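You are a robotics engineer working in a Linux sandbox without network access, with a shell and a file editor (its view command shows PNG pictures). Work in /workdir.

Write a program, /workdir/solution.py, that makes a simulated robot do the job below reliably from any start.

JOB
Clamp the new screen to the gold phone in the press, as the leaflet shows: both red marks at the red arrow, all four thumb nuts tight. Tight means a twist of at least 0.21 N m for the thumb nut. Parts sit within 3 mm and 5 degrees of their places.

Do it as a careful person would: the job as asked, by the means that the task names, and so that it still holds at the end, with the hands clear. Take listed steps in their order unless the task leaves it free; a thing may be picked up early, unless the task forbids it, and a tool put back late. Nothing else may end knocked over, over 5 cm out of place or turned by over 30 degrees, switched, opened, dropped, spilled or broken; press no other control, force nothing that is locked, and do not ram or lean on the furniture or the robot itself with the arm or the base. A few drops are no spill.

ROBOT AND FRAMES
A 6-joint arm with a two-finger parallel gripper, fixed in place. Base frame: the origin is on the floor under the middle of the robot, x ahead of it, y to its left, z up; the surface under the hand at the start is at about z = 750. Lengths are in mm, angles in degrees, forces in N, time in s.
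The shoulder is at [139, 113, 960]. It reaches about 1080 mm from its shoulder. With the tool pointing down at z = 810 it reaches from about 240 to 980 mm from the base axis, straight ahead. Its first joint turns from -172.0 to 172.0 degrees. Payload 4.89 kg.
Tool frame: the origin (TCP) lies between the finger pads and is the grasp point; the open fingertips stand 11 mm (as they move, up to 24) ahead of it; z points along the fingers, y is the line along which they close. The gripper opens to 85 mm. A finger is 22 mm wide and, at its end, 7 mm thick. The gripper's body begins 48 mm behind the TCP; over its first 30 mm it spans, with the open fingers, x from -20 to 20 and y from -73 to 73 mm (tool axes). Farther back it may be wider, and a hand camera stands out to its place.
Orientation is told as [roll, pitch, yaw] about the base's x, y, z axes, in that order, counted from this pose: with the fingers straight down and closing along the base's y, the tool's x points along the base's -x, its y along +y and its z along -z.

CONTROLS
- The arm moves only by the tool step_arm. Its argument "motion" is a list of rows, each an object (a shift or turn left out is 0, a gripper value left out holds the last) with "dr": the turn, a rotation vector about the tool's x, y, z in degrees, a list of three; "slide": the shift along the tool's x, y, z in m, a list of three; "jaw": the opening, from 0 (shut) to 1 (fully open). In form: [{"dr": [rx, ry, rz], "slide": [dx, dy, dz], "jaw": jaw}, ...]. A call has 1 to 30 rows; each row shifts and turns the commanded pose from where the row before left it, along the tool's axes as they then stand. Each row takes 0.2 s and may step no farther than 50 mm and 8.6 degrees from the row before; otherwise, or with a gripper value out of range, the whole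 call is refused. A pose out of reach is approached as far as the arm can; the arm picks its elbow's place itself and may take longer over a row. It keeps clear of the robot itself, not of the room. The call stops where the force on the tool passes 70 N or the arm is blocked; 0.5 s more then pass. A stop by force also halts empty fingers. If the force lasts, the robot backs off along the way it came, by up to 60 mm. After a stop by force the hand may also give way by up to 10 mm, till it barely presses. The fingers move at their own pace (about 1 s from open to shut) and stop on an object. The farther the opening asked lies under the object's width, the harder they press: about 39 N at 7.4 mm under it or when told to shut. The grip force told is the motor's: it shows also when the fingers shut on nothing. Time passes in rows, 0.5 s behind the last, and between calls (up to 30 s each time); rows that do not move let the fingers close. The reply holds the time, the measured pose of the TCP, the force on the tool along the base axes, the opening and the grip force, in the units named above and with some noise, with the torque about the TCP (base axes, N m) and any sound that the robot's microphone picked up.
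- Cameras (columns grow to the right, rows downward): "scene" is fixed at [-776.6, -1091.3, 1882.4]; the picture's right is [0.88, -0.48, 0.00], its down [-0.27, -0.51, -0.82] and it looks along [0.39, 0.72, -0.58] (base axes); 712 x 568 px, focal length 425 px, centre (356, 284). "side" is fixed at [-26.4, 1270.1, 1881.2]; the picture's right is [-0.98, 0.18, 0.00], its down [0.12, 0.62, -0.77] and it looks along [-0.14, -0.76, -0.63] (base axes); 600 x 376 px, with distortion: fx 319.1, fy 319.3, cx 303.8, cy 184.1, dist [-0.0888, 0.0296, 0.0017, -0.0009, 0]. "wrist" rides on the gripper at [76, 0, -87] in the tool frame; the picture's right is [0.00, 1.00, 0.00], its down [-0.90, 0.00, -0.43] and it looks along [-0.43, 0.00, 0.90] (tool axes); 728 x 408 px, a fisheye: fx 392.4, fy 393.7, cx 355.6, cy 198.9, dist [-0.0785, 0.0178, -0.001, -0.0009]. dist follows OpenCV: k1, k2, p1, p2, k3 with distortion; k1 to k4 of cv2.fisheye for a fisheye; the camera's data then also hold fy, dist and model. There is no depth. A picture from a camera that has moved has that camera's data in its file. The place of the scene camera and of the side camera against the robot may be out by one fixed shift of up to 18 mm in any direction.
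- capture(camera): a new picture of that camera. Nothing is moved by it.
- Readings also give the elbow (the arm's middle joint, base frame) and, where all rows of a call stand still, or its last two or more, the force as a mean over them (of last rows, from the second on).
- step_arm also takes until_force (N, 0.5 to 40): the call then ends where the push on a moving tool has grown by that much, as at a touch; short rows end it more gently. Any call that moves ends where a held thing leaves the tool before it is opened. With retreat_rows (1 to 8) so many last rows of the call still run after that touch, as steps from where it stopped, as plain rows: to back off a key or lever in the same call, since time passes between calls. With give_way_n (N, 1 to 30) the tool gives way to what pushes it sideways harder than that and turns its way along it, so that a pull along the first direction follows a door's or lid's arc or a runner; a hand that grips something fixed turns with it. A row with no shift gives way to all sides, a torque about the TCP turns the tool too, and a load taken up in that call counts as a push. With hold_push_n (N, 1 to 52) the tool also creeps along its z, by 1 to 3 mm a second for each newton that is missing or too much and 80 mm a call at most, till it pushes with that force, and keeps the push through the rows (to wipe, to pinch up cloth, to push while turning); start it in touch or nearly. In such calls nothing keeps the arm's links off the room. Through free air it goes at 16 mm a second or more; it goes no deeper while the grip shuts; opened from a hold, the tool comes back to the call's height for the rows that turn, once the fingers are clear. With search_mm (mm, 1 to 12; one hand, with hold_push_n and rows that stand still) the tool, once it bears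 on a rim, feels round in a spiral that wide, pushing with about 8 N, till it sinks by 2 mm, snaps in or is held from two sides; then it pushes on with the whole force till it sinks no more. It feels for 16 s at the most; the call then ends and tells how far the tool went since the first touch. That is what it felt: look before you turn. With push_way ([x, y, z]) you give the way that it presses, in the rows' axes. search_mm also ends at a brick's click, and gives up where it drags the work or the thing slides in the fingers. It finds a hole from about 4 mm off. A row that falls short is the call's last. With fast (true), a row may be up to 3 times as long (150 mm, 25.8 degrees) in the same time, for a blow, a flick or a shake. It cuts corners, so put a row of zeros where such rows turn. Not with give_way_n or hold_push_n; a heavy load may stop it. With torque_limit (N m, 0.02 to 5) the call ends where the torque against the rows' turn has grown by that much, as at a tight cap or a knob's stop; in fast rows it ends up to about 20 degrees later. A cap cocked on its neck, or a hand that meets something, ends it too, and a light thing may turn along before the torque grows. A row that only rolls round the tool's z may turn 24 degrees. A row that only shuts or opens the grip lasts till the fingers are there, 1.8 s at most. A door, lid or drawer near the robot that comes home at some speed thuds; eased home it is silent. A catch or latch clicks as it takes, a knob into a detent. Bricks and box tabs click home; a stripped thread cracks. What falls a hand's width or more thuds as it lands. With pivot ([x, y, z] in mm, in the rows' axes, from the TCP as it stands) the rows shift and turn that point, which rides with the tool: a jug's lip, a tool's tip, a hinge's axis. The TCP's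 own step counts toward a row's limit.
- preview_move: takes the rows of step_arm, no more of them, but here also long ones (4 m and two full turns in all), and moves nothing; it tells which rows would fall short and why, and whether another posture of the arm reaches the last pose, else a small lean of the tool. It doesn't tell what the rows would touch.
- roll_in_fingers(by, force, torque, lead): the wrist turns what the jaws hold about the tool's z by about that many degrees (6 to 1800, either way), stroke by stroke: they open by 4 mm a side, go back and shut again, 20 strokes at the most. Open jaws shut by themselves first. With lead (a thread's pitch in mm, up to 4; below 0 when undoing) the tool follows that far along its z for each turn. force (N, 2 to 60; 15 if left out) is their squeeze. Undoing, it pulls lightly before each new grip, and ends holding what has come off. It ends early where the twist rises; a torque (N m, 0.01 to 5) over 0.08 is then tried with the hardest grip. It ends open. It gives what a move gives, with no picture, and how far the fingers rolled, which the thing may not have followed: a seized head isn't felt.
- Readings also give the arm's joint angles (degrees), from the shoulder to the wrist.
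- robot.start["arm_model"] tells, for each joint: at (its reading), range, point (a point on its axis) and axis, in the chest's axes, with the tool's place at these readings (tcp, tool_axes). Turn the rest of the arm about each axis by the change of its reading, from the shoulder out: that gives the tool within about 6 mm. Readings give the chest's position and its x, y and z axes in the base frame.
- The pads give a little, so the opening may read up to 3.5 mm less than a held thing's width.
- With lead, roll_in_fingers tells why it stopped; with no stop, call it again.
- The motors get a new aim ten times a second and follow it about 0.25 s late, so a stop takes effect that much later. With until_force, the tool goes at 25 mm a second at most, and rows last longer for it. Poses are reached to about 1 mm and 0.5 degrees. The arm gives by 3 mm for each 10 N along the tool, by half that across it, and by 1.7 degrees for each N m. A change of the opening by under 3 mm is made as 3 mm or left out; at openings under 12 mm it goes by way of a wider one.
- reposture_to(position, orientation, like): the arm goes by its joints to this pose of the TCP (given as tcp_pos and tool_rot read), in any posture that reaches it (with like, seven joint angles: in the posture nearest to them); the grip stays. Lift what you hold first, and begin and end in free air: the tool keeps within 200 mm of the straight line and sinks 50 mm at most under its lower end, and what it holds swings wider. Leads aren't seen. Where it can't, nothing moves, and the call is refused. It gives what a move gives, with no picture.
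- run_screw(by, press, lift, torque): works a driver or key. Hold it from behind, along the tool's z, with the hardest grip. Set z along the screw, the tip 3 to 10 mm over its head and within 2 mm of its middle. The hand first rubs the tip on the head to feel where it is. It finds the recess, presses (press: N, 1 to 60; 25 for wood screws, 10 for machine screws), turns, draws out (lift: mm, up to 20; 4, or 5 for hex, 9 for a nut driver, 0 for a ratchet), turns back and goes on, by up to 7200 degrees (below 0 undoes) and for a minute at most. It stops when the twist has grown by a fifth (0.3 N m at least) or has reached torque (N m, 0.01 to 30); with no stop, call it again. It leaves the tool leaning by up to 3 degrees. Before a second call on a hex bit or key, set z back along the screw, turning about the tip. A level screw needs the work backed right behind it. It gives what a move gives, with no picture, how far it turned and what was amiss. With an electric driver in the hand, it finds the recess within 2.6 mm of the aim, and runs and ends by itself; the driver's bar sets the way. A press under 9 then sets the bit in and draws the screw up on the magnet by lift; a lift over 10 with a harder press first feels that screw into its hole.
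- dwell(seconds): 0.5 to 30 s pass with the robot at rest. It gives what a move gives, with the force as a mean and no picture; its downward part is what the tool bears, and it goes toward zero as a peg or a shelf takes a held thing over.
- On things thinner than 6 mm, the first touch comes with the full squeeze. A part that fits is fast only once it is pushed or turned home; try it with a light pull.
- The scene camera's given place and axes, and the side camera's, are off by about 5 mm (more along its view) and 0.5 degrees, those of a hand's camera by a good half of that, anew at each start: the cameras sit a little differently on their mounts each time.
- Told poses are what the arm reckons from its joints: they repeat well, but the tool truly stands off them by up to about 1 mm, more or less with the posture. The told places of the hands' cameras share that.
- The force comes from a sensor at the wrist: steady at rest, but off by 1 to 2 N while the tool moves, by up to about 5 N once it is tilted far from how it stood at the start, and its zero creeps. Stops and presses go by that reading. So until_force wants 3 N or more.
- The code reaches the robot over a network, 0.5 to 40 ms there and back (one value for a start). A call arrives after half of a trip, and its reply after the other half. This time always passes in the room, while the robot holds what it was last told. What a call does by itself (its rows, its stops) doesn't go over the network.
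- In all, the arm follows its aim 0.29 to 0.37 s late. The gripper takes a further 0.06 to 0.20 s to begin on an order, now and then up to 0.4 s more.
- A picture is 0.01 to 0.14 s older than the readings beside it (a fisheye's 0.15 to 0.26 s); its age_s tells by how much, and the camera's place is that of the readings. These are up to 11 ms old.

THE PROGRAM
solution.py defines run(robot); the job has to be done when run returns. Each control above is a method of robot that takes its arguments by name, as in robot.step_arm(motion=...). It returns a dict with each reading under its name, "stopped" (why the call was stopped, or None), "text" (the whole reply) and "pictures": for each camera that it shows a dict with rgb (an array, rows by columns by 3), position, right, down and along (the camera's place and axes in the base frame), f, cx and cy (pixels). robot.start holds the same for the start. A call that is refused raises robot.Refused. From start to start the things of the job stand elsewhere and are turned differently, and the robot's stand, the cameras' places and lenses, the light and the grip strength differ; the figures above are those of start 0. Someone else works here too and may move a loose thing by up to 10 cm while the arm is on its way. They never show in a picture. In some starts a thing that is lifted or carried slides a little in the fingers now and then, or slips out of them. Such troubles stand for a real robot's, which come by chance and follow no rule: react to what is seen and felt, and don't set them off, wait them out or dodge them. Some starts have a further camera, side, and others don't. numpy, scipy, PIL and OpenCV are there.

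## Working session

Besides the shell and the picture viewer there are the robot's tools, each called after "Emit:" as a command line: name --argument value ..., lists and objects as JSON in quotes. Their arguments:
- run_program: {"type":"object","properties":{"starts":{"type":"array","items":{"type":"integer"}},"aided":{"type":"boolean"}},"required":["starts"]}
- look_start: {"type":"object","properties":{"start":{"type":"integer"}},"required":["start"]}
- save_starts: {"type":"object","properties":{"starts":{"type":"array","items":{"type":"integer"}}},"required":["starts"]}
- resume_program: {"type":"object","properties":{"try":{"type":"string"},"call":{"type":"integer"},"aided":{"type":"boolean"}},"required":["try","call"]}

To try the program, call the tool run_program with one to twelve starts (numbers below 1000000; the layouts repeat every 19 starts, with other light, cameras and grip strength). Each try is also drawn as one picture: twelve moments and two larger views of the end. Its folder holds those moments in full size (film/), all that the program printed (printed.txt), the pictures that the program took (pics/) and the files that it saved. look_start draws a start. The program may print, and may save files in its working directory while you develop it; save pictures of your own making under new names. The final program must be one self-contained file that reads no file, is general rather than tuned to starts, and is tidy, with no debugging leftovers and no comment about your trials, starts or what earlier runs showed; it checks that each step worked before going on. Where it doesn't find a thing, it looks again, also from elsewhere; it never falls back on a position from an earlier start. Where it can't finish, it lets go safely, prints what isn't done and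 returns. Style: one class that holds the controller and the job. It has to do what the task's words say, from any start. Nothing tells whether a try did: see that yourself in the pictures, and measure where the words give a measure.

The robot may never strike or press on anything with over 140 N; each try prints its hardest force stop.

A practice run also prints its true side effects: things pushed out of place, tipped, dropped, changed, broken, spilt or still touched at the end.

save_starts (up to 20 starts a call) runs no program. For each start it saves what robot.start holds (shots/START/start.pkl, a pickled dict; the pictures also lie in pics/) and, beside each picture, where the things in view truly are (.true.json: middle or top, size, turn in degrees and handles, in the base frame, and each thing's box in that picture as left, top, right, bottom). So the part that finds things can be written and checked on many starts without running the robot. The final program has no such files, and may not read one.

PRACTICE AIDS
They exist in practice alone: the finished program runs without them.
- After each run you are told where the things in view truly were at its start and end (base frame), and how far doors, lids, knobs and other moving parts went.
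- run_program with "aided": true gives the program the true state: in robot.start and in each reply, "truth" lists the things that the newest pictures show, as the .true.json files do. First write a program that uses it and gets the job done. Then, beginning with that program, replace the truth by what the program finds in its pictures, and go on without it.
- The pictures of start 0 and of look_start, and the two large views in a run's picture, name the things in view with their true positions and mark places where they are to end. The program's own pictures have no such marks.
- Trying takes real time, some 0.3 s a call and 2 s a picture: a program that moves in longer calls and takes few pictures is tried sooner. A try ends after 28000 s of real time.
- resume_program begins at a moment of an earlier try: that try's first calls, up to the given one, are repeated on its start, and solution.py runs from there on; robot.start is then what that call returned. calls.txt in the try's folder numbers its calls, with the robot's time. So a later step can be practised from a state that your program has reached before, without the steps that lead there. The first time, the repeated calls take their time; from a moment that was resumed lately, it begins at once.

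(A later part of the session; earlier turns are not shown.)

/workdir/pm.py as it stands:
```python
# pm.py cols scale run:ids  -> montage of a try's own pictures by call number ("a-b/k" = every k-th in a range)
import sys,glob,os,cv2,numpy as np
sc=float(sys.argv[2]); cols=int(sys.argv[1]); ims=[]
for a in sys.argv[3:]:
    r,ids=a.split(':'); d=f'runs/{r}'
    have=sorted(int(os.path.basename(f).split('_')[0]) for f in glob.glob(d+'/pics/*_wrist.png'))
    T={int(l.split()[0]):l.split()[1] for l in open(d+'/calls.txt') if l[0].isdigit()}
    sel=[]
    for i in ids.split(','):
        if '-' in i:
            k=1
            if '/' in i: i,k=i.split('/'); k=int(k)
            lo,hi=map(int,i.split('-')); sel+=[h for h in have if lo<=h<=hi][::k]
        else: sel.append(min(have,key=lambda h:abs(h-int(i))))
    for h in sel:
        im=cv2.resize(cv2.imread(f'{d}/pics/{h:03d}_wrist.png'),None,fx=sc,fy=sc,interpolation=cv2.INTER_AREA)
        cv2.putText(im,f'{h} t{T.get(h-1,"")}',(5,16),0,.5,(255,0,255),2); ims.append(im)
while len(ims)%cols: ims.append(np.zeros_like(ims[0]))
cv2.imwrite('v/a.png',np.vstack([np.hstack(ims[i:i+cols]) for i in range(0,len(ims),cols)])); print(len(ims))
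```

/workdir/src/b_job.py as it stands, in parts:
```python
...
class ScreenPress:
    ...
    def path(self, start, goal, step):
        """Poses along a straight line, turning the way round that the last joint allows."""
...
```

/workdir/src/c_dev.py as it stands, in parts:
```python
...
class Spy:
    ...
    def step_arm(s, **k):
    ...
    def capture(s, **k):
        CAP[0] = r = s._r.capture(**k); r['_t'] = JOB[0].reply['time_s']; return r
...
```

View /workdir/v/a.png

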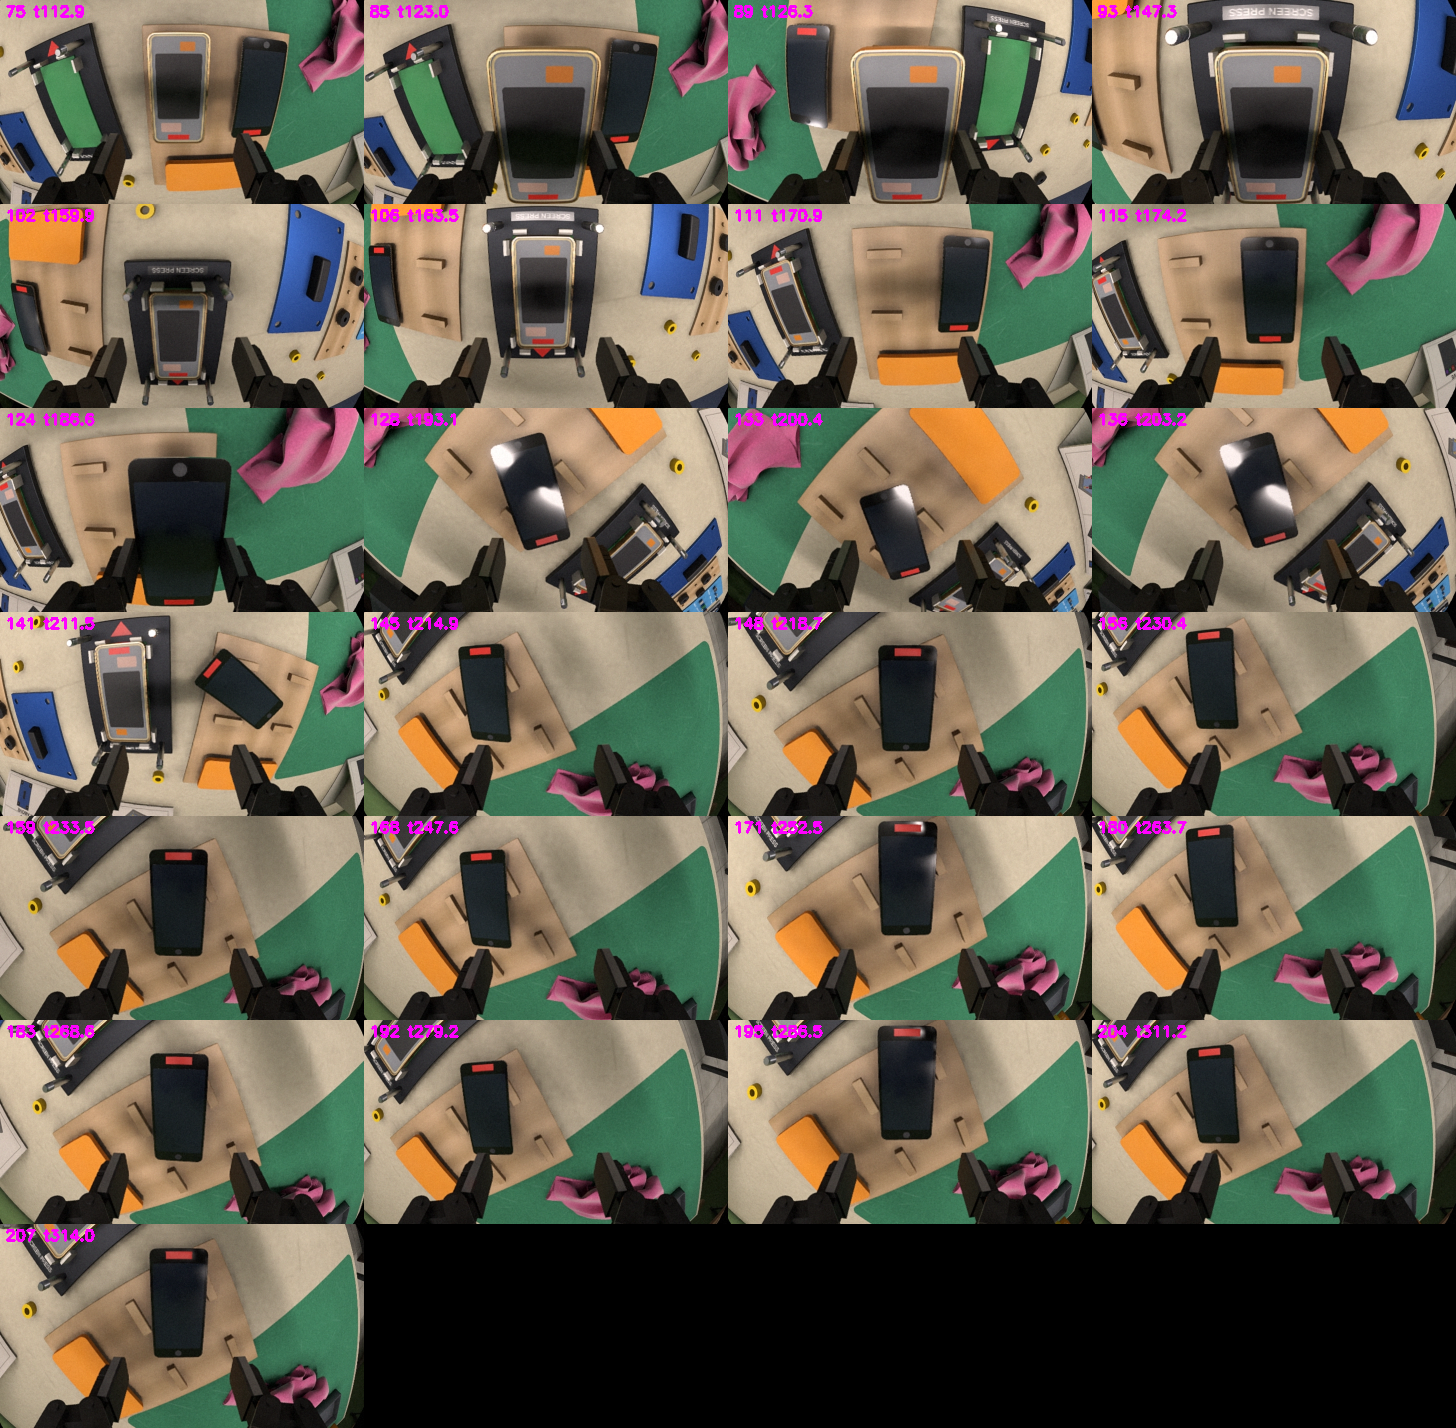

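```bash
cd /workdir; tail -3 runs/059_start99/calls.txt; python pm.py 6 0.33 059_start99:230-1318/3
```

```text
1316 1702.3 s capture
1317 1703.4 s step_arm
1318 1704.6 s step_arm
42
```

View /workdir/v/a.png

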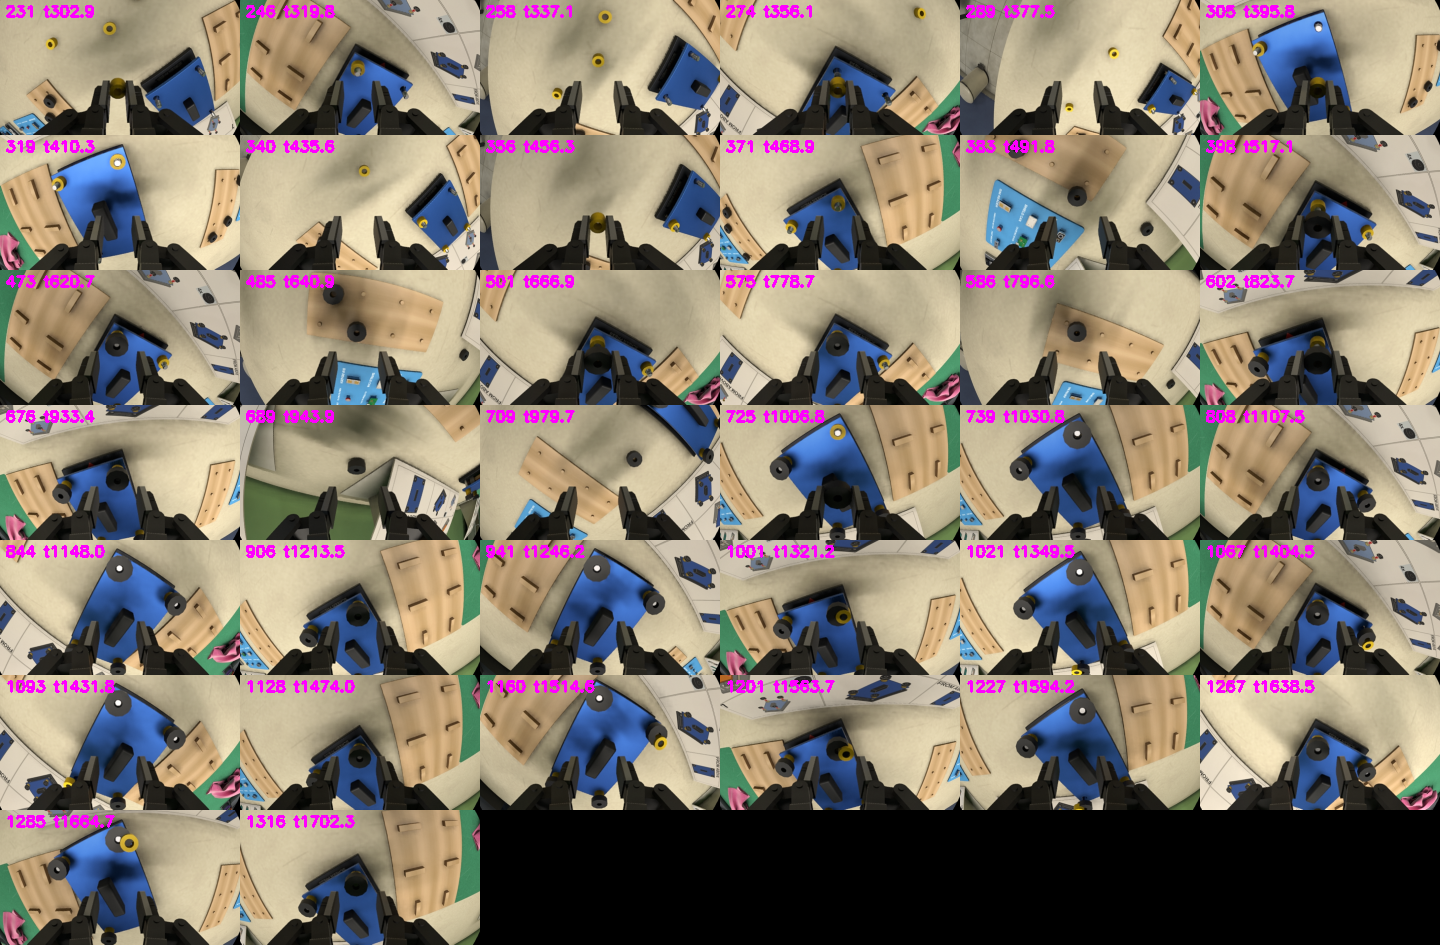

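```bash
cd /workdir; sed -n 935,1004p runs/059_start99/calls.txt | awk '{printf "%s:%s:%s ", $1,$2,substr($4,1,2)}'; python pm.py 3 0.66 059_start99:860-1003
```

```text
935:1241.7:st 936:1242.5:st 937:1243.3:st 938:1244.2:st 939:1245.0:st 940:1246.2:st 941:1247.0:st 942:1247.9:st 943:1252.3:st 944:1253.3:dw 945:1253.3:ca 946:1254.4:st 947:1255.4:dw 948:1255.4:ca 949:1256.4:st 950:1263.0:st 951:1263.8:st 952:1265.9:st 953:1266.9:dw 954:1268.7:st 955:1270.2:st 956:1271.4:st 957:1272.2:st 958:1273.1:st 959:1275.5:st 960:1276.5:dw 961:1276.5:ca 962:1277.6:st 963:1278.6:dw 964:1278.6:ca 965:1279.6:st 966:1282.0:st 967:1284.1:st 968:1285.1:dw 969:1286.9:st 970:1287.7:st 971:1288.6:st 972:1289.4:st 973:1290.2:st 974:1291.1:st 975:1292.0:st 976:1292.8:st 977:1293.6:st 978:1294.4:st 979:1295.3:st 980:1296.1:st 981:1296.9:st 982:1297.7:st 983:1298.6:st 984:1299.4:st 985:1300.2:st 986:1301.0:st 987:1302.3:st 988:1303.1:st 989:1303.9:st 990:1307.2:st 991:1308.2:dw 992:1308.2:ca 993:1309.2:st 994:1310.3:dw 995:1310.3:ca 996:1311.3:st 997:1316.9:st 998:1319.0:st 999:1320.0:dw 1000:1321.2:st 1001:1322.0:st 1002:1323.5:st 1003:1324.3:st 1004:1325.5:st 9
```

View /workdir/v/a.png

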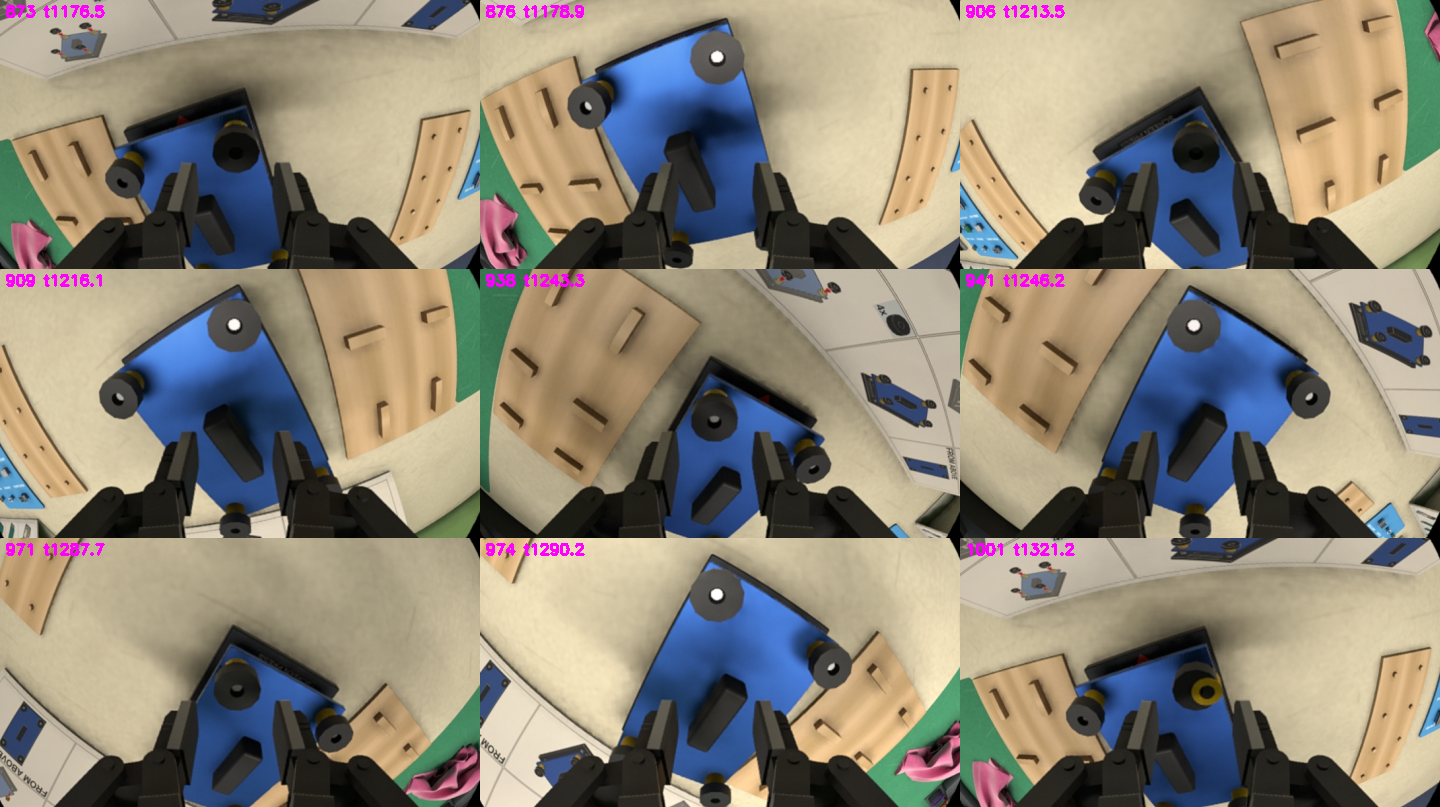

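```bash
cd /workdir; python - <<'E'
s=open('pm.py').read()
s=s.replace("""    have=sorted(int(os.path.basename(f).split('_')[0]) for f in glob.glob(d+'/pics/*_wrist.png'))
""","""    files=sorted(int(os.path.basename(f).split('_')[0]) for f in glob.glob(d+'/pics/*_wrist.png'))[1:]
    have=[int(l.split()[0]) for l in open(d+'/calls.txt') if 'capture' in l]; have=have[len(have)-len(files):]; F=dict(zip(have,files))
""").replace("{h:03d}_wrist","{F[h]:03d}_wrist").replace("T.get(h-1,","T.get(h,")
open('pm.py','w').write(s)
E
grep -c capture runs/059_start99/calls.txt; ls runs/059_start99/pics/*wrist.png | wc -l; python pm.py 3 0.66 059_start99:790-970; sed -n 800,935p runs/059_start99/calls.txt | awk '{printf "%s:%.1f:%s ", $1,$2-p,substr($4,1,2); p=$2}'
```

```text
171
172
15
800:1101.7:st 801:0.8:st 802:0.8:st 803:0.9:st 804:0.8:st 805:0.8:st 806:0.9:st 807:0.8:st 808:0.8:st 809:0.8:st 810:0.9:st 811:0.8:st 812:0.8:st 813:0.8:st 814:1.3:st 815:0.8:st 816:0.8:st 817:4.3:st 818:1.0:dw 819:0.0:ca 820:1.0:st 821:1.1:dw 822:0.0:ca 823:0.9:st 824:6.7:st 825:2.0:st 826:1.0:dw 827:1.5:st 828:0.8:st 829:0.8:st 830:0.8:st 831:0.9:st 832:0.8:st 833:0.8:st 834:0.8:st 835:0.9:st 836:0.8:st 837:0.8:st 838:0.8:st 839:0.9:st 840:0.8:st 841:0.8:st 842:0.9:st 843:0.8:st 844:0.8:st 845:0.8:st 846:1.2:st 847:0.9:st 848:0.8:st 849:1.9:st 850:1.0:dw 851:0.0:ca 852:1.0:st 853:1.0:dw 854:0.0:ca 855:1.0:st 856:2.4:st 857:2.1:st 858:1.0:dw 859:1.8:st 860:0.8:st 861:0.9:st 862:0.8:st 863:0.8:st 864:0.8:st 865:0.9:st 866:0.8:st 867:0.8:st 868:0.8:st 869:0.9:st 870:0.8:st 871:0.8:st 872:0.9:st 873:0.8:st 874:0.8:st 875:0.8:st 876:0.9:st 877:0.8:st 878:1.6:st 879:0.9:st 880:0.8:st 881:3.2:st 882:1.0:dw 883:0.1:ca 884:1.2:st 885:1.0:dw 886:0.0:ca 887:1.0:st 888:5.7:st 889:2.0:st 890:1.0:dw 891:1.8:st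 892:0.9:st 893:0.8:st 894:0.8:st 895:0.8:st 896:0.9:st 897:0.8:st 898:0.8:st 899:0.8:st 900:0.9:st 901:0.8:st 902:0.8:st 903:0.8:st 904:0.9:st 905:0.8:st 906:0.8:st 907:0.9:st 908:0.9:st 909:0.8:st 910:1.2:st 911:0.8:st 912:0.9:st 913:2.6:st 914:1.0:dw 915:0.0:ca 916:1.1:st 917:1.0:dw 918:0.0:ca 919:1.0:st 920:1.0:st 921:2.0:st 922:1.1:dw 923:1.2:st 924:0.8:st 925:0.8:st 926:0.9:st 927:0.8:st 928:0.8:st 929:0.8:st 930:0.9:st 931:0.8:st 932:0.8:st 933:0.8:st 934:0.9:st 935:0.8:st 
```

View /workdir/v/a.png

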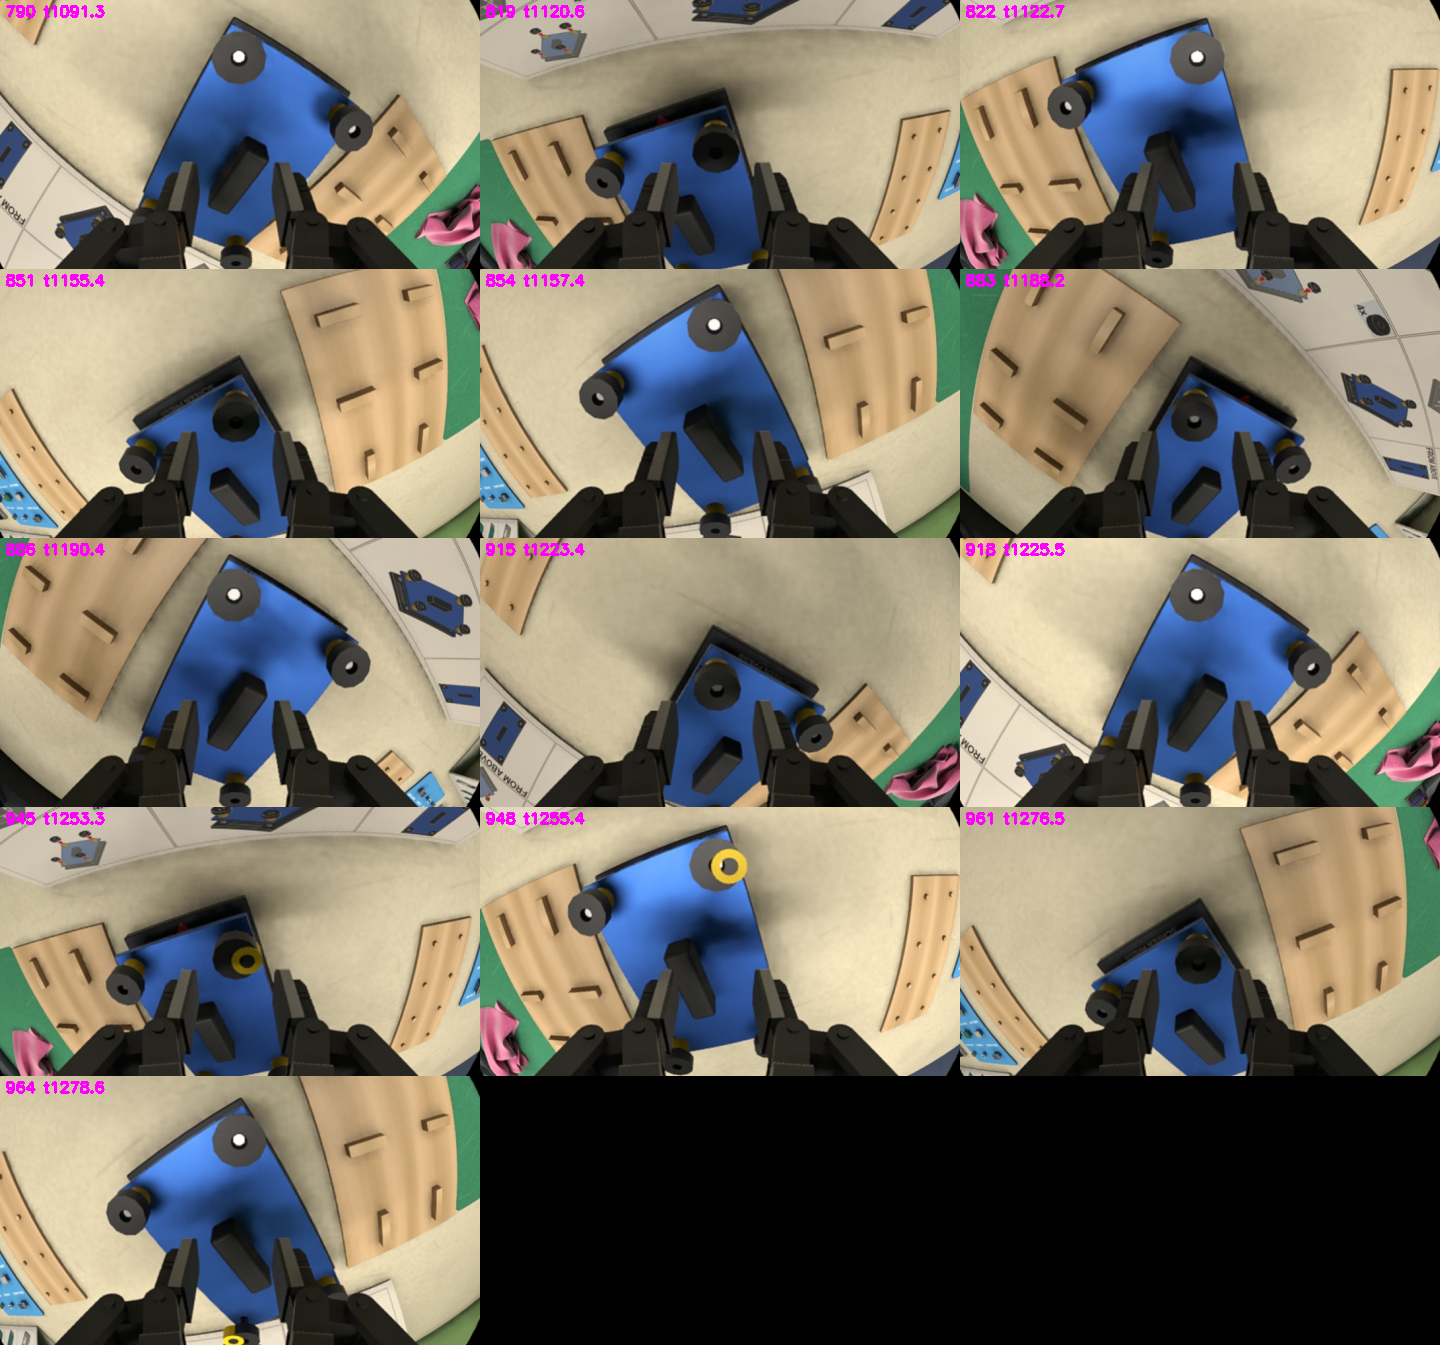

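```bash
cd /workdir; cat > x_blow.py <<'E'
def run(robot):
    def rep(tag, r):
        T = [t for t in r.get('truth') or [] if t['name'] in ('yellow buffer', 'thumb nut', 'blue pressure plate', 'orange foam pad', 'new screen', 'press base', 'gold phone body')]
        s = ' '.join('%s%s%s/t%s/y%s' % (t['name'].split()[-1][:3], [round(v) for v in t['centre'][:2]], t.get('foot_top_z'), t.get('tilt'), t.get('yaw')) for t in sorted(T, key=lambda t: (t['name'], t['centre'][0])))
        print(tag, r['time_s'], 'F', r['wrist_force'], 'T', r['ft_torque'], r['finger_gap'], r['grasp_force'], r['stopped'] or '', '\n    ', s if s != last[0] else '=', file=f, flush=True); last[0] = s
    f = open('trace.txt', 'w'); last = ['']
    print(robot.start.get('truth'), file=open('truth0.txt', 'w'))
    rep('start', robot.start)
    rep('jaw', robot.step_arm(motion=[{'jaw': 22 / 85}]))
    for k in range(18):
        rep('roll%d' % k, robot.step_arm(motion=[{'dr': [0, 0, 5]}]))
    rep('open', robot.step_arm(motion=[{'jaw': 38 / 85}]))
    rep('up', robot.step_arm(motion=[{'slide': [0, 0, -0.035]}]))
    rep('up', robot.step_arm(motion=[{'slide': [0, 0, -0.035]}]))
    robot.capture(camera='wrist')
E
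cp x_blow.py solution.py
```

```text
(no output)
```

Emit:
resume_program --try "059_start99" --call 922 --aided true

```text
start 99: the program ran to its end; ended at 1250 s after 23 calls; force stops 0; side effects: none; picture: runs/060_start99/film.png
truly, at the start (base frame, mm): press base middle [593.0, -291.0, 781.0], turned -81.0 degrees; gold phone body middle [525.0, -168.0, 770.0], turned -89.0 degrees; new screen middle [524.0, -78.0, 767.0], turned -89.0 degrees; orange foam pad middle [650.0, -121.0, 770.0], turned 1.0 degrees; blue pressure plate middle [584.0, -433.0, 764.0], turned -90.0 degrees; yellow buffer middle [374.0, -451.0, 756.0], turned -44.0 degrees; yellow buffer middle [382.0, -295.0, 756.0], turned 141.0 degrees; yellow buffer middle [406.0, -357.0, 756.0], turned -171.0 degrees; yellow buffer middle [453.0, -370.0, 756.0], turned 124.0 degrees; thumb nut middle [461.0, -541.0, 763.0], turned -23.0 degrees; thumb nut middle [501.0, -590.0, 763.0], turned -90.0 degrees; thumb nut middle [611.0, -612.0, 763.0], turned 90.0 degrees; thumb nut middle [770.0, -605.0, 757.0], turned -175.0 degrees; ribbed plywood board middle [572.0, -122.0, 758.0], turned -89.0 degrees; pink cloth middle [445.0, 108.0, 772.0], its own corners [[403.0, 208.0, 751.0], [405.0, 122.0, 751.0], [507.0, 8.0, 751.0], [511.0, 138.0, 751.0]], 24% lying open; press leaflet middle [827.0, -358.0, 883.0], turned -92.0 degrees
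truly, at the end (base frame, mm): press base middle [593.0, -291.0, 781.0], turned -81.0 degrees; gold phone body middle [593.0, -291.0, 770.0], turned -81.0 degrees; new screen middle [593.0, -292.0, 774.0], turned -81.0 degrees; orange foam pad middle [593.0, -291.0, 779.0], turned 99.0 degrees; blue pressure plate middle [593.0, -291.0, 797.0], turned -81.0 degrees; yellow buffer middle [515.0, -262.0, 795.0], turned 2.0 degrees; yellow buffer middle [669.0, -325.0, 812.0], turned -8.0 degrees; yellow buffer middle [528.0, -343.0, 795.0], turned -75.0 degrees; yellow buffer middle [658.0, -240.0, 795.0], turned 16.0 degrees; thumb nut middle [670.0, -320.0, 809.0], turned -103.0 degrees; thumb nut middle [528.0, -343.0, 809.0], turned 19.0 degrees; thumb nut middle [657.0, -239.0, 809.0], turned 22.0 degrees; thumb nut middle [515.0, -262.0, 809.0], turned -61.0 degrees; plywood peg board middle [529.0, -563.0, 755.0], turned -90.0 degrees; ribbed plywood board middle [572.0, -122.0, 758.0], turned -89.0 degrees; press leaflet middle [827.0, -358.0, 883.0], turned -92.0 degrees
```

```bash
cd /workdir; cat runs/060_start99/trace.txt | cut -c1-700
```

```text
start 1230.6 F [0.3, -0.7, -0.5] T [0.09, 0.07, 0.02] 38.2 0.0  
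     pla[593, -291][783.0, 811.0]/t0/y-81.0 bod[593, -291][766.0, 775.0]/t0/y-81.0 scr[593, -292][773.0, 776.0]/t0/y-81.0 pad[593, -291][775.0, 783.0]/t0/y99.0 bas[593, -291][750.0, 811.0]/t0/y-81.0 nut[515, -262][802.0, 817.0]/t0/y-61.0 nut[528, -343][802.0, 817.0]/t0/y107.0 nut[657, -239][801.0, 816.0]/t0/y22.0 nut[670, -320][802.0, 817.0]/t0/y-62.0 buf[515, -262][789.0, 801.0]/t0/y2.0 buf[528, -343][789.0, 801.0]/t0/y-75.0 buf[658, -239][789.0, 801.0]/t0/y16.0 buf[670, -320][789.0, 801.0]/t0/y14.0
jaw 1231.8 F [0.3, -0.9, 0.0] T [0.08, 0.08, 0.04] 26.1 19.3  
     =
roll0 1232.6 F [0.1, -0.6, 0.4] T [0.1, 0.07, 0.05] 26.1 18.9  
     pla[593, -291][783.0, 811.0]/t0/y-81.0 bod[593, -291][766.0, 775.0]/t0/y-81.0 scr[593, -292][773.0, 776.0]/t0/y-81.0 pad[593, -291][775.0, 783.0]/t0/y99.0 bas[593, -291][750.0, 811.0]/t0/y-81.0 nut[515, -262][802.0, 817.0]/t0/y-61.0 nut[528, -343][802.0, 817.0]/t0/y102.0 nut[657, -239][801.0, 816.0]/t0/y22.0 nut[670, -320][802.0, 817.0]/t0/y-62.0 buf[515, -262][789.0, 801.0]/t0/y2.0 buf[528, -343][789.0, 801.0]/t0/y-75.0 buf[658, -239][789.0, 801.0]/t0/y16.0 buf[670, -320][789.0, 801.0]/t0/y14.0
roll1 1233.4 F [0.3, -0.6, 0.2] T [0.09, 0.11, 0.04] 26.1 18.6  
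     pla[593, -291][783.0, 811.0]/t0/y-81.0 bod[593, -291][766.0, 775.0]/t0/y-81.0 scr[593, -292][773.0, 776.0]/t0/y-81.0 pad[593, -291][775.0, 783.0]/t0/y99.0 bas[593, -291][750.0, 811.0]/t0/y-81.0 nut[515, -262][802.0, 817.0]/t0/y-61.0 nut[528, -343][802.0, 817.0]/t0/y97.0 nut[657, -239][801.0, 816.0]/t0/y22.0 nut[670, -320][802.0, 817.0]/t0/y-62.0 buf[515, -262][789.0, 801.0]/t0/y2.0 buf[528, -343][789.0, 801.0]/t0/y-75.0 buf[658, -239][789.0, 801.0]/t0/y16.0 buf[670, -320][789.0, 801.0]/t0/y14.0
roll2 1234.3 F [0.1, -1.3, -0.2] T [0.18, 0.04, 0.05] 26.1 18.8  
     pla[593, -291][783.0, 811.0]/t0/y-81.0 bod[593, -291][766.0, 775.0]/t0/y-81.0 scr[593, -292][773.0, 776.0]/t0/y-81.0 pad[593, -291][775.0, 783.0]/t0/y99.0 bas[593, -291][750.0, 811.0]/t0/y-81.0 nut[515, -262][802.0, 817.0]/t0/y-61.0 nut[528, -343][802.0, 817.0]/t0/y92.0 nut[657, -239][801.0, 816.0]/t0/y22.0 nut[670, -320][802.0, 817.0]/t0/y-62.0 buf[515, -262][789.0, 801.0]/t0/y2.0 buf[528, -343][789.0, 801.0]/t0/y-75.0 buf[658, -239][789.0, 801.0]/t0/y16.0 buf[670, -320][789.0, 801.0]/t0/y14.0
roll3 1235.1 F [-0.3, -0.5, -0.4] T [0.08, 0.01, 0.04] 26.1 18.9  
     pla[593, -291][783.0, 811.0]/t0/y-81.0 bod[593, -291][766.0, 775.0]/t0/y-81.0 scr[593, -292][773.0, 776.0]/t0/y-81.0 pad[593, -291][775.0, 783.0]/t0/y99.0 bas[593, -291][750.0, 811.0]/t0/y-81.0 nut[515, -262][802.0, 817.0]/t0/y-61.0 nut[528, -343][802.0, 817.0]/t0/y87.0 nut[657, -239][801.0, 816.0]/t0/y22.0 nut[670, -320][802.0, 817.0]/t0/y-62.0 buf[515, -262][789.0, 801.0]/t0/y2.0 buf[528, -343][789.0, 801.0]/t0/y-75.0 buf[658, -239][789.0, 801.0]/t0/y16.0 buf[670, -320][789.0, 801.0]/t0/y14.0
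roll4 1235.9 F [0.4, -1.1, -0.1] T [0.13, 0.09, 0.05] 26.1 19.2  
     pla[593, -291][783.0, 811.0]/t0/y-81.0 bod[593, -291][766.0, 775.0]/t0/y-81.0 scr[593, -292][773.0, 776.0]/t0/y-81.0 pad[593, -291][775.0, 783.0]/t0/y99.0 bas[593, -291][750.0, 811.0]/t0/y-81.0 nut[515, -262][802.0, 817.0]/t0/y-61.0 nut[528, -343][802.0, 817.0]/t0/y82.0 nut[657, -239][801.0, 816.0]/t0/y22.0 nut[670, -320][802.0, 817.0]/t0/y-62.0 buf[515, -262][789.0, 801.0]/t0/y2.0 buf[528, -343][789.0, 801.0]/t0/y-75.0 buf[658, -239][789.0, 801.0]/t0/y16.0 buf[670, -320][789.0, 801.0]/t0/y14.0
roll5 1236.7 F [0.0, -0.9, -0.6] T [0.11, 0.05, 0.05] 26.1 19.0  
     pla[593, -291][783.0, 811.0]/t0/y-81.0 bod[593, -291][766.0, 775.0]/t0/y-81.0 scr[593, -292][773.0, 776.0]/t0/y-81.0 pad[593, -291][775.0, 783.0]/t0/y99.0 bas[593, -291][750.0, 811.0]/t0/y-81.0 nut[515, -262][802.0, 817.0]/t0/y-61.0 nut[528, -343][802.0, 817.0]/t0/y77.0 nut[657, -239][801.0, 816.0]/t0/y22.0 nut[670, -320][802.0, 817.0]/t0/y-62.0 buf[515, -262][789.0, 801.0]/t0/y2.0 buf[528, -343][789.0, 801.0]/t0/y-75.0 buf[658, -239][789.0, 801.0]/t0/y16.0 buf[670, -320][789.0, 801.0]/t0/y14.0
roll6 1237.6 F [0.1, -1.1, -0.5] T [0.14, 0.06, 0.04] 26.1 19.1  
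     pla[593, -291][783.0, 811.0]/t0/y-81.0 bod[593, -291][766.0, 775.0]/t0/y-81.0 scr[593, -292][773.0, 776.0]/t0/y-81.0 pad[593, -291][775.0, 783.0]/t0/y99.0 bas[593, -291][750.0, 811.0]/t0/y-81.0 nut[515, -262][802.0, 817.0]/t0/y-61.0 nut[528, -343][801.0, 816.0]/t0/y72.0 nut[657, -239][801.0, 816.0]/t0/y22.0 nut[670, -320][802.0, 817.0]/t0/y-62.0 buf[515, -262][789.0, 801.0]/t0/y2.0 buf[528, -343][789.0, 801.0]/t0/y-75.0 buf[658, -239][789.0, 801.0]/t0/y16.0 buf[670, -320][789.0, 801.0]/t0/y14.0
roll7 1238.4 F [0.5, -0.7, -0.2] T [0.1, 0.1, 0.05] 26.1 19.5  
     pla[593, -291][783.0, 811.0]/t0/y-81.0 bod[593, -291][766.0, 775.0]/t0/y-81.0 scr[593, -292][773.0, 776.0]/t0/y-81.0 pad[593, -291][775.0, 783.0]/t0/y99.0 bas[593, -291][750.0, 811.0]/t0/y-81.0 nut[515, -262][802.0, 817.0]/t0/y-61.0 nut[528, -343][801.0, 816.0]/t0/y67.0 nut[657, -239][801.0, 816.0]/t0/y22.0 nut[670, -320][802.0, 817.0]/t0/y-62.0 buf[515, -262][789.0, 801.0]/t0/y2.0 buf[528, -343][789.0, 801.0]/t0/y-75.0 buf[658, -239][789.0, 801.0]/t0/y16.0 buf[670, -321][789.0, 801.0]/t0/y14.0
roll8 1239.2 F [0.4, -0.9, -0.5] T [0.11, 0.11, 0.04] 26.1 19.0  
     pla[593, -291][783.0, 811.0]/t0/y-81.0 bod[593, -291][766.0, 775.0]/t0/y-81.0 scr[593, -292][773.0, 776.0]/t0/y-81.0 pad[593, -291][775.0, 783.0]/t0/y99.0 bas[593, -291][750.0, 811.0]/t0/y-81.0 nut[515, -262][802.0, 817.0]/t0/y-61.0 nut[528, -343][801.0, 816.0]/t0/y62.0 nut[657, -239][801.0, 816.0]/t0/y22.0 nut[670, -320][802.0, 817.0]/t0/y-62.0 buf[515, -262][789.0, 801.0]/t0/y2.0 buf[528, -343][789.0, 801.0]/t0/y-75.0 buf[658, -239][789.0, 801.0]/t0/y16.0 buf[670, -321][789.0, 801.0]/t0/y14.0
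roll9 1240.0 F [0.1, -1.0, -0.3] T [0.1, 0.07, 0.05] 26.1 18.8  
     pla[593, -291][783.0, 811.0]/t0/y-81.0 bod[593, -291][766.0, 775.0]/t0/y-81.0 scr[593, -292][773.0, 776.0]/t0/y-81.0 pad[593, -291][775.0, 783.0]/t0/y99.0 bas[593, -291][750.0, 811.0]/t0/y-81.0 nut[515, -262][802.0, 817.0]/t0/y-61.0 nut[528, -343][801.0, 816.0]/t0/y57.0 nut[657, -239][801.0, 816.0]/t0/y22.0 nut[670, -320][802.0, 817.0]/t0/y-62.0 buf[515, -262][789.0, 801.0]/t0/y2.0 buf[528, -343][789.0, 801.0]/t0/y-75.0 buf[658, -239][789.0, 801.0]/t0/y16.0 buf[670, -321][789.0, 801.0]/t0/y14.0
roll10 1240.9 F [0.2, -1.1, -0.1] T [0.12, 0.08, 0.06] 26.1 18.8  
     pla[593, -291][783.0, 811.0]/t0/y-81.0 bod[593, -291][766.0, 775.0]/t0/y-81.0 scr[593, -292][773.0, 776.0]/t0/y-81.0 pad[593, -291][775.0, 783.0]/t0/y99.0 bas[593, -291][750.0, 811.0]/t0/y-81.0 nut[515, -262][802.0, 817.0]/t0/y-61.0 nut[528, -343][801.0, 816.0]/t0/y52.0 nut[657, -239][801.0, 816.0]/t0/y22.0 nut[670, -320][802.0, 817.0]/t0/y-62.0 buf[515, -262][789.0, 801.0]/t0/y2.0 buf[528, -343][789.0, 801.0]/t0/y-75.0 buf[658, -239][789.0, 801.0]/t0/y16.0 buf[670, -321][789.0, 801.0]/t0/y14.0
roll11 1241.7 F [0.3, -1.0, -0.4] T [0.12, 0.08, 0.03] 26.1 18.5  
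     pla[593, -291][783.0, 811.0]/t0/y-81.0 bod[593, -291][766.0, 775.0]/t0/y-81.0 scr[593, -292][773.0, 776.0]/t0/y-81.0 pad[593, -291][775.0, 783.0]/t0/y99.0 bas[593, -291][750.0, 811.0]/t0/y-81.0 nut[515, -262][802.0, 817.0]/t0/y-61.0 nut[528, -343][801.0, 816.0]/t0/y47.0 nut[657, -239][801.0, 816.0]/t0/y22.0 nut[670, -320][802.0, 817.0]/t0/y-62.0 buf[515, -262][789.0, 801.0]/t0/y2.0 buf[528, -343][789.0, 801.0]/t0/y-75.0 buf[658, -239][789.0, 801.0]/t0/y16.0 buf[670, -321][789.0, 801.0]/t0/y14.0
roll12 1242.5 F [0.0, -1.0, -0.4] T [0.12, 0.03, 0.05] 26.1 18.9  
     pla[593, -291][783.0, 811.0]/t0/y-81.0 bod[593, -291][766.0, 775.0]/t0/y-81.0 scr[593, -292][773.0, 776.0]/t0/y-81.0 pad[593, -291][775.0, 783.0]/t0/y99.0 bas[593, -291][750.0, 811.0]/t0/y-81.0 nut[515, -262][802.0, 817.0]/t0/y-61.0 nut[528, -343][801.0, 816.0]/t0/y42.0 nut[657, -239][801.0, 816.0]/t0/y22.0 nut[670, -320][802.0, 817.0]/t0/y-62.0 buf[515, -262][789.0, 801.0]/t0/y2.0 buf[528, -343][789.0, 801.0]/t0/y-75.0 buf[658, -240][789.0, 801.0]/t0/y16.0 buf[670, -321][789.0, 801.0]/t0/y14.0
roll13 1243.3 F [0.0, -1.0, -0.2] T [0.15, 0.04, 0.05] 26.1 18.9  
     pla[593, -291][783.0, 811.0]/t0/y-81.0 bod[593, -291][766.0, 775.0]/t0/y-81.0 scr[593, -292][773.0, 776.0]/t0/y-81.0 pad[593, -291][775.0, 783.0]/t0/y99.0 bas[593, -291][750.0, 811.0]/t0/y-81.0 nut[515, -262][802.0, 817.0]/t0/y-61.0 nut[528, -343][801.0, 816.0]/t0/y37.0 nut[657, -239][801.0, 816.0]/t0/y22.0 nut[670, -320][802.0, 817.0]/t0/y-62.0 buf[515, -262][789.0, 801.0]/t0/y2.0 buf[528, -343][789.0, 801.0]/t0/y-75.0 buf[658, -240][789.0, 801.0]/t0/y16.0 buf[670, -321][789.0, 801.0]/t0/y14.0
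roll14 1244.2 F [0.1, -0.4, -0.4] T [0.04, 0.07, 0.09] 26.1 18.6  
     pla[593, -291][783.0, 811.0]/t0/y-81.0 bod[593, -291][766.0, 775.0]/t0/y-81.0 scr[593, -292][773.0, 776.0]/t0/y-81.0 pad[593, -291][775.0, 783.0]/t0/y99.0 bas[593, -291][750.0, 811.0]/t0/y-81.0 nut[515, -262][802.0, 817.0]/t0/y-61.0 nut[528, -343][801.0, 816.0]/t0/y32.0 nut[657, -239][801.0, 816.0]/t0/y22.0 nut[670, -320][802.0, 817.0]/t0/y-62.0 buf[515, -262][789.0, 801.0]/t0/y2.0 buf[528, -343][789.0, 801.0]/t0/y-75.0 buf[658, -240][789.0, 801.0]/t0/y16.0 buf[670, -321][789.0, 801.0]/t0/y14.0
roll15 1245.0 F [-0.2, -1.2, -0.2] T [0.2, 0.05, 0.19] 26.1 18.7  
     pla[593, -291][783.0, 811.0]/t0/y-81.0 bod[593, -291][766.0, 775.0]/t0/y-81.0 scr[593, -292][773.0, 776.0]/t0/y-81.0 pad[593, -291][775.0, 783.0]/t0/y99.0 bas[593, -291][750.0, 811.0]/t0/y-81.0 nut[515, -262][802.0, 817.0]/t0/y-61.0 nut[528, -343][801.0, 816.0]/t0/y28.0 nut[657, -239][801.0, 816.0]/t0/y22.0 nut[670, -320][801.0, 817.0]/t1/y-82.0 buf[515, -262][789.0, 801.0]/t0/y2.0 buf[528, -343][789.0, 801.0]/t0/y-75.0 buf[658, -240][789.0, 801.0]/t0/y16.0 buf[672, -324][805.0, 817.0]/t1/y7.0
roll16 1245.8 F [0.6, -1.3, -0.3] T [0.16, 0.11, 0.26] 26.1 18.9  
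     pla[593, -291][783.0, 811.0]/t0/y-81.0 bod[593, -291][766.0, 775.0]/t0/y-81.0 scr[593, -292][773.0, 776.0]/t0/y-81.0 pad[593, -291][775.0, 783.0]/t0/y99.0 bas[593, -291][750.0, 811.0]/t0/y-81.0 nut[515, -262][802.0, 817.0]/t0/y-61.0 nut[528, -343][801.0, 816.0]/t0/y23.0 nut[657, -239][801.0, 816.0]/t0/y22.0 nut[670, -320][801.0, 817.0]/t1/y-87.0 buf[515, -262][789.0, 801.0]/t0/y2.0 buf[528, -343][789.0, 801.0]/t0/y-75.0 buf[658, -240][789.0, 801.0]/t0/y16.0 buf[671, -324][805.0, 818.0]/t1/y6.0
roll17 1246.6 F [0.3, -1.0, -0.4] T [0.08, 0.1, 0.31] 26.1 19.4  
     pla[593, -291][783.0, 811.0]/t0/y-81.0 bod[593, -291][766.0, 775.0]/t0/y-81.0 scr[593, -292][773.0, 776.0]/t0/y-81.0 pad[593, -291][775.0, 783.0]/t0/y99.0 bas[593, -291][750.0, 811.0]/t0/y-81.0 nut[515, -262][802.0, 817.0]/t0/y-61.0 nut[528, -343][801.0, 816.0]/t0/y19.0 nut[657, -239][801.0, 816.0]/t0/y22.0 nut[670, -320][801.0, 817.0]/t0/y-106.0 buf[515, -262][789.0, 801.0]/t0/y2.0 buf[528, -343][789.0, 801.0]/t0/y-75.0 buf[658, -240][789.0, 801.0]/t0/y16.0 buf[669, -324][805.0, 818.0]/t0/y-8.0
open 1247.9 F [0.5, -0.9, -0.3] T [0.12, 0.1, 0.02] 38.2 0.0  
     pla[593, -291][783.0, 811.0]/t0/y-81.0 bod[593, -291][766.0, 775.0]/t0/y-81.0 scr[593, -292][773.0, 776.0]/t0/y-81.0 pad[593, -291][775.0, 783.0]/t0/y99.0 bas[593, -291][750.0, 811.0]/t0/y-81.0 nut[515, -262][802.0, 817.0]/t0/y-61.0 nut[528, -343][801.0, 816.0]/t0/y19.0 nut[657, -239][801.0, 816.0]/t0/y22.0 nut[670, -320][801.0, 817.0]/t1/y-107.0 buf[515, -262][789.0, 801.0]/t0/y2.0 buf[528, -343][789.0, 801.0]/t0/y-75.0 buf[658, -240][789.0, 801.0]/t0/y16.0 buf[669, -324][806.0, 818.0]/t0/y-8.0
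up 1248.7 F [0.5, -0.7, -0.9] T [0.1, 0.1, 0.02] 38.2 0.0  
     pla[593, -291][783.0, 811.0]/t0/y-81.0 bod[593, -291][766.0, 775.0]/t0/y-81.0 scr[593, -292][773.0, 776.0]/t0/y-81.0 pad[593, -291][775.0, 783.0]/t0/y99.0 bas[593, -291][750.0, 811.0]/t0/y-81.0 nut[515, -262][802.0, 817.0]/t0/y-61.0 nut[528, -343][801.0, 816.0]/t0/y19.0 nut[657, -239][801.0, 816.0]/t0/y22.0 nut[670, -320][801.0, 817.0]/t0/y-103.0 buf[515, -262][789.0, 801.0]/t0/y2.0 buf[528, -343][789.0, 801.0]/t0/y-75.0 buf[658, -240][789.0, 801.0]/t0/y16.0 buf[669, -325][806.0, 818.0]/t0/y-8.0
up 1249.5 F [-0.1, -1.0, -0.8] T [0.14, 0.02, 0.0] 38.2 0.0  
     pla[593, -291][783.0, 811.0]/t0/y-81.0 bod[593, -291][766.0, 775.0]/t0/y-81.0 scr[593, -292][773.0, 776.0]/t0/y-81.0 pad[593, -291][775.0, 783.0]/t0/y99.0 bas[593, -291][750.0, 811.0]/t0/y-81.0 nut[515, -262][802.0, 817.0]/t0/y-61.0 nut[528, -343][801.0, 816.0]/t0/y19.0 nut[657, -239][801.0, 816.0]/t0/y22.0 nut[670, -320][801.0, 817.0]/t1/y-103.0 buf[515, -262][789.0, 801.0]/t0/y2.0 buf[528, -343][789.0, 801.0]/t0/y-75.0 buf[658, -240][789.0, 801.0]/t0/y16.0 buf[669, -325][806.0, 818.0]/t0/y-8.0
```

```bash
cd /workdir; cat > x_blow0.py <<'E'
import numpy as np
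f = open('trace.txt', 'w'); last = {}
def rep(tag, r):
    T = [t for t in r.get('truth') or [] if t['name'] in ('yellow buffer', 'thumb nut', 'blue pressure plate', 'orange foam pad', 'new screen', 'press base', 'gold phone body')]
    out = []
    for t in sorted(T, key=lambda t: (t['name'], t['centre'][0])):
        key = t['name'].split()[-1][:3] + str([round(v / 40) for v in t['centre'][:2]])
        s = '%s%s%s/t%s/y%s' % (key[:3], [round(v) for v in t['centre'][:2]], [round(v) for v in t.get('foot_top_z')], t.get('tilt'), round(t.get('yaw')))
        if last.get(key) != s: out.append(s); last[key] = s
    print(tag, r['time_s'], 'F', r['wrist_force'], 'Tz', r['ft_torque'][2], r['finger_gap'], (r['stopped'] or '')[:40], ' '.join(out), file=f, flush=True)
E
cat x_blow0.py > solution.py; cat >> solution.py <<'E'
def run(robot):
    rep('start', robot.start)
    rep('jaw', robot.step_arm(motion=[{'jaw': 22 / 85}]))
    for k in range(12):
        rep('hold%d' % k, robot.step_arm(motion=[{'dr': [0, 0, 0]}] * 20))
    rep('roll', robot.step_arm(motion=[{'dr': [0, 0, 20]}] * 3))
    for k in range(8):
        rep('roll%d' % k, robot.step_arm(motion=[{'dr': [0, 0, 3]}]))
    rep('open', robot.step_arm(motion=[{'jaw': 38 / 85}]))
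E
grep -n "215\|WATCH" runs/050_start62/trace.txt | tail -20 | cut -c1-260; grep -n "> tighten\|> fit_nut" runs/050_start62/trace.txt
```

```text
148:WATCH t=261.3 new sc ([773.0, 775.0], 0) rows 1 ['jaw']
149:WATCH t=261.3 orange ([775.0, 783.0], 0) rows 1 ['jaw']
150:WATCH t=261.3 blue p ([783.0, 811.0], 0) rows 1 ['jaw']
185:WATCH t=306.2 yellow0 ([789.0, 801.0], 0) rows 1 ['dr', 'slide']
219:WATCH t=347.8 yellow1 ([789.0, 801.0], 0) rows 1 ['dr', 'slide']
253:WATCH t=389.5 yellow2 ([789.0, 801.0], 0) rows 1 ['dr', 'slide']
274:        . refine buffer sup 0.76 seen 0.69 sc 0.49 P<582.9 -215.6 834.0 y176.9 t0.8>
275:      check_grip  -> True gap 15.6 f6 grip [ 0.38  0.   30.21] [ 0.  -0.1  0. ] at P<582.7 -215.8 833.7 y176.9 t0.2> TRUE[[583.0, -216.0] z[834.0, 846.0] y-102 t0] #73
287:WATCH t=431.1 yellow3 ([789.0, 801.0], 0) rows 1 ['dr', 'slide']
337:WATCH t=561.5 new sc ([773.0, 776.0], 0) rows 8 ['dr']
338:WATCH t=561.5 orange ([776.0, 784.0], 0) rows 8 ['dr']
472:          . refine thumb nut sup 0.83 seen 0.76 sc 0.62 P<583.2 -215.5 835.3 y177.1 t0.2>
473:        check_grip  -> True gap 28.0 f23 grip [-0.01 -0.   29.45] [0. 0. 0.] at P<583.3 -215.4 835.3 y177.1 t0.1> TRUE[[583.0, -215.0] z[835.0, 850.0] y-140 t0] #107
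627:WATCH t=1209.0 orange ([775.0, 784.0], 0) rows 1 ['dr']
629:WATCH t=1209.9 orange ([775.0, 783.0], 0) rows 1 ['dr']
648:    nudge T<743.1 -49.4 906.3 y39.1 t26.1> F [-2.0, -1.3, 2.0] T 0.02 gap 81.2 0.5 stopped in row 1: the force on the tool passed its limit at 215 N (the readings are from after the stop); the commanded pose is no TRUE[[632.0, -132.0] z[802.0, 817.0] y52 t
716:WATCH t=1337.0 orange ([775.0, 784.0], 0) rows 1 ['dr']
717:WATCH t=1337.0 blue p ([783.0, 812.0], 0) rows 1 ['dr']
741:WATCH t=1383.0 blue p ([783.0, 811.0], 0) rows 1 ['dr']
760:WATCH t=1427.1 orange ([775.0, 783.0], 0) rows 1 ['dr']
293:> fit_nut (0) t=436
350:> fit_nut (1) t=600
403:> fit_nut (2) t=748
456:> fit_nut (3) t=896
509:> tighten () t=1046
```

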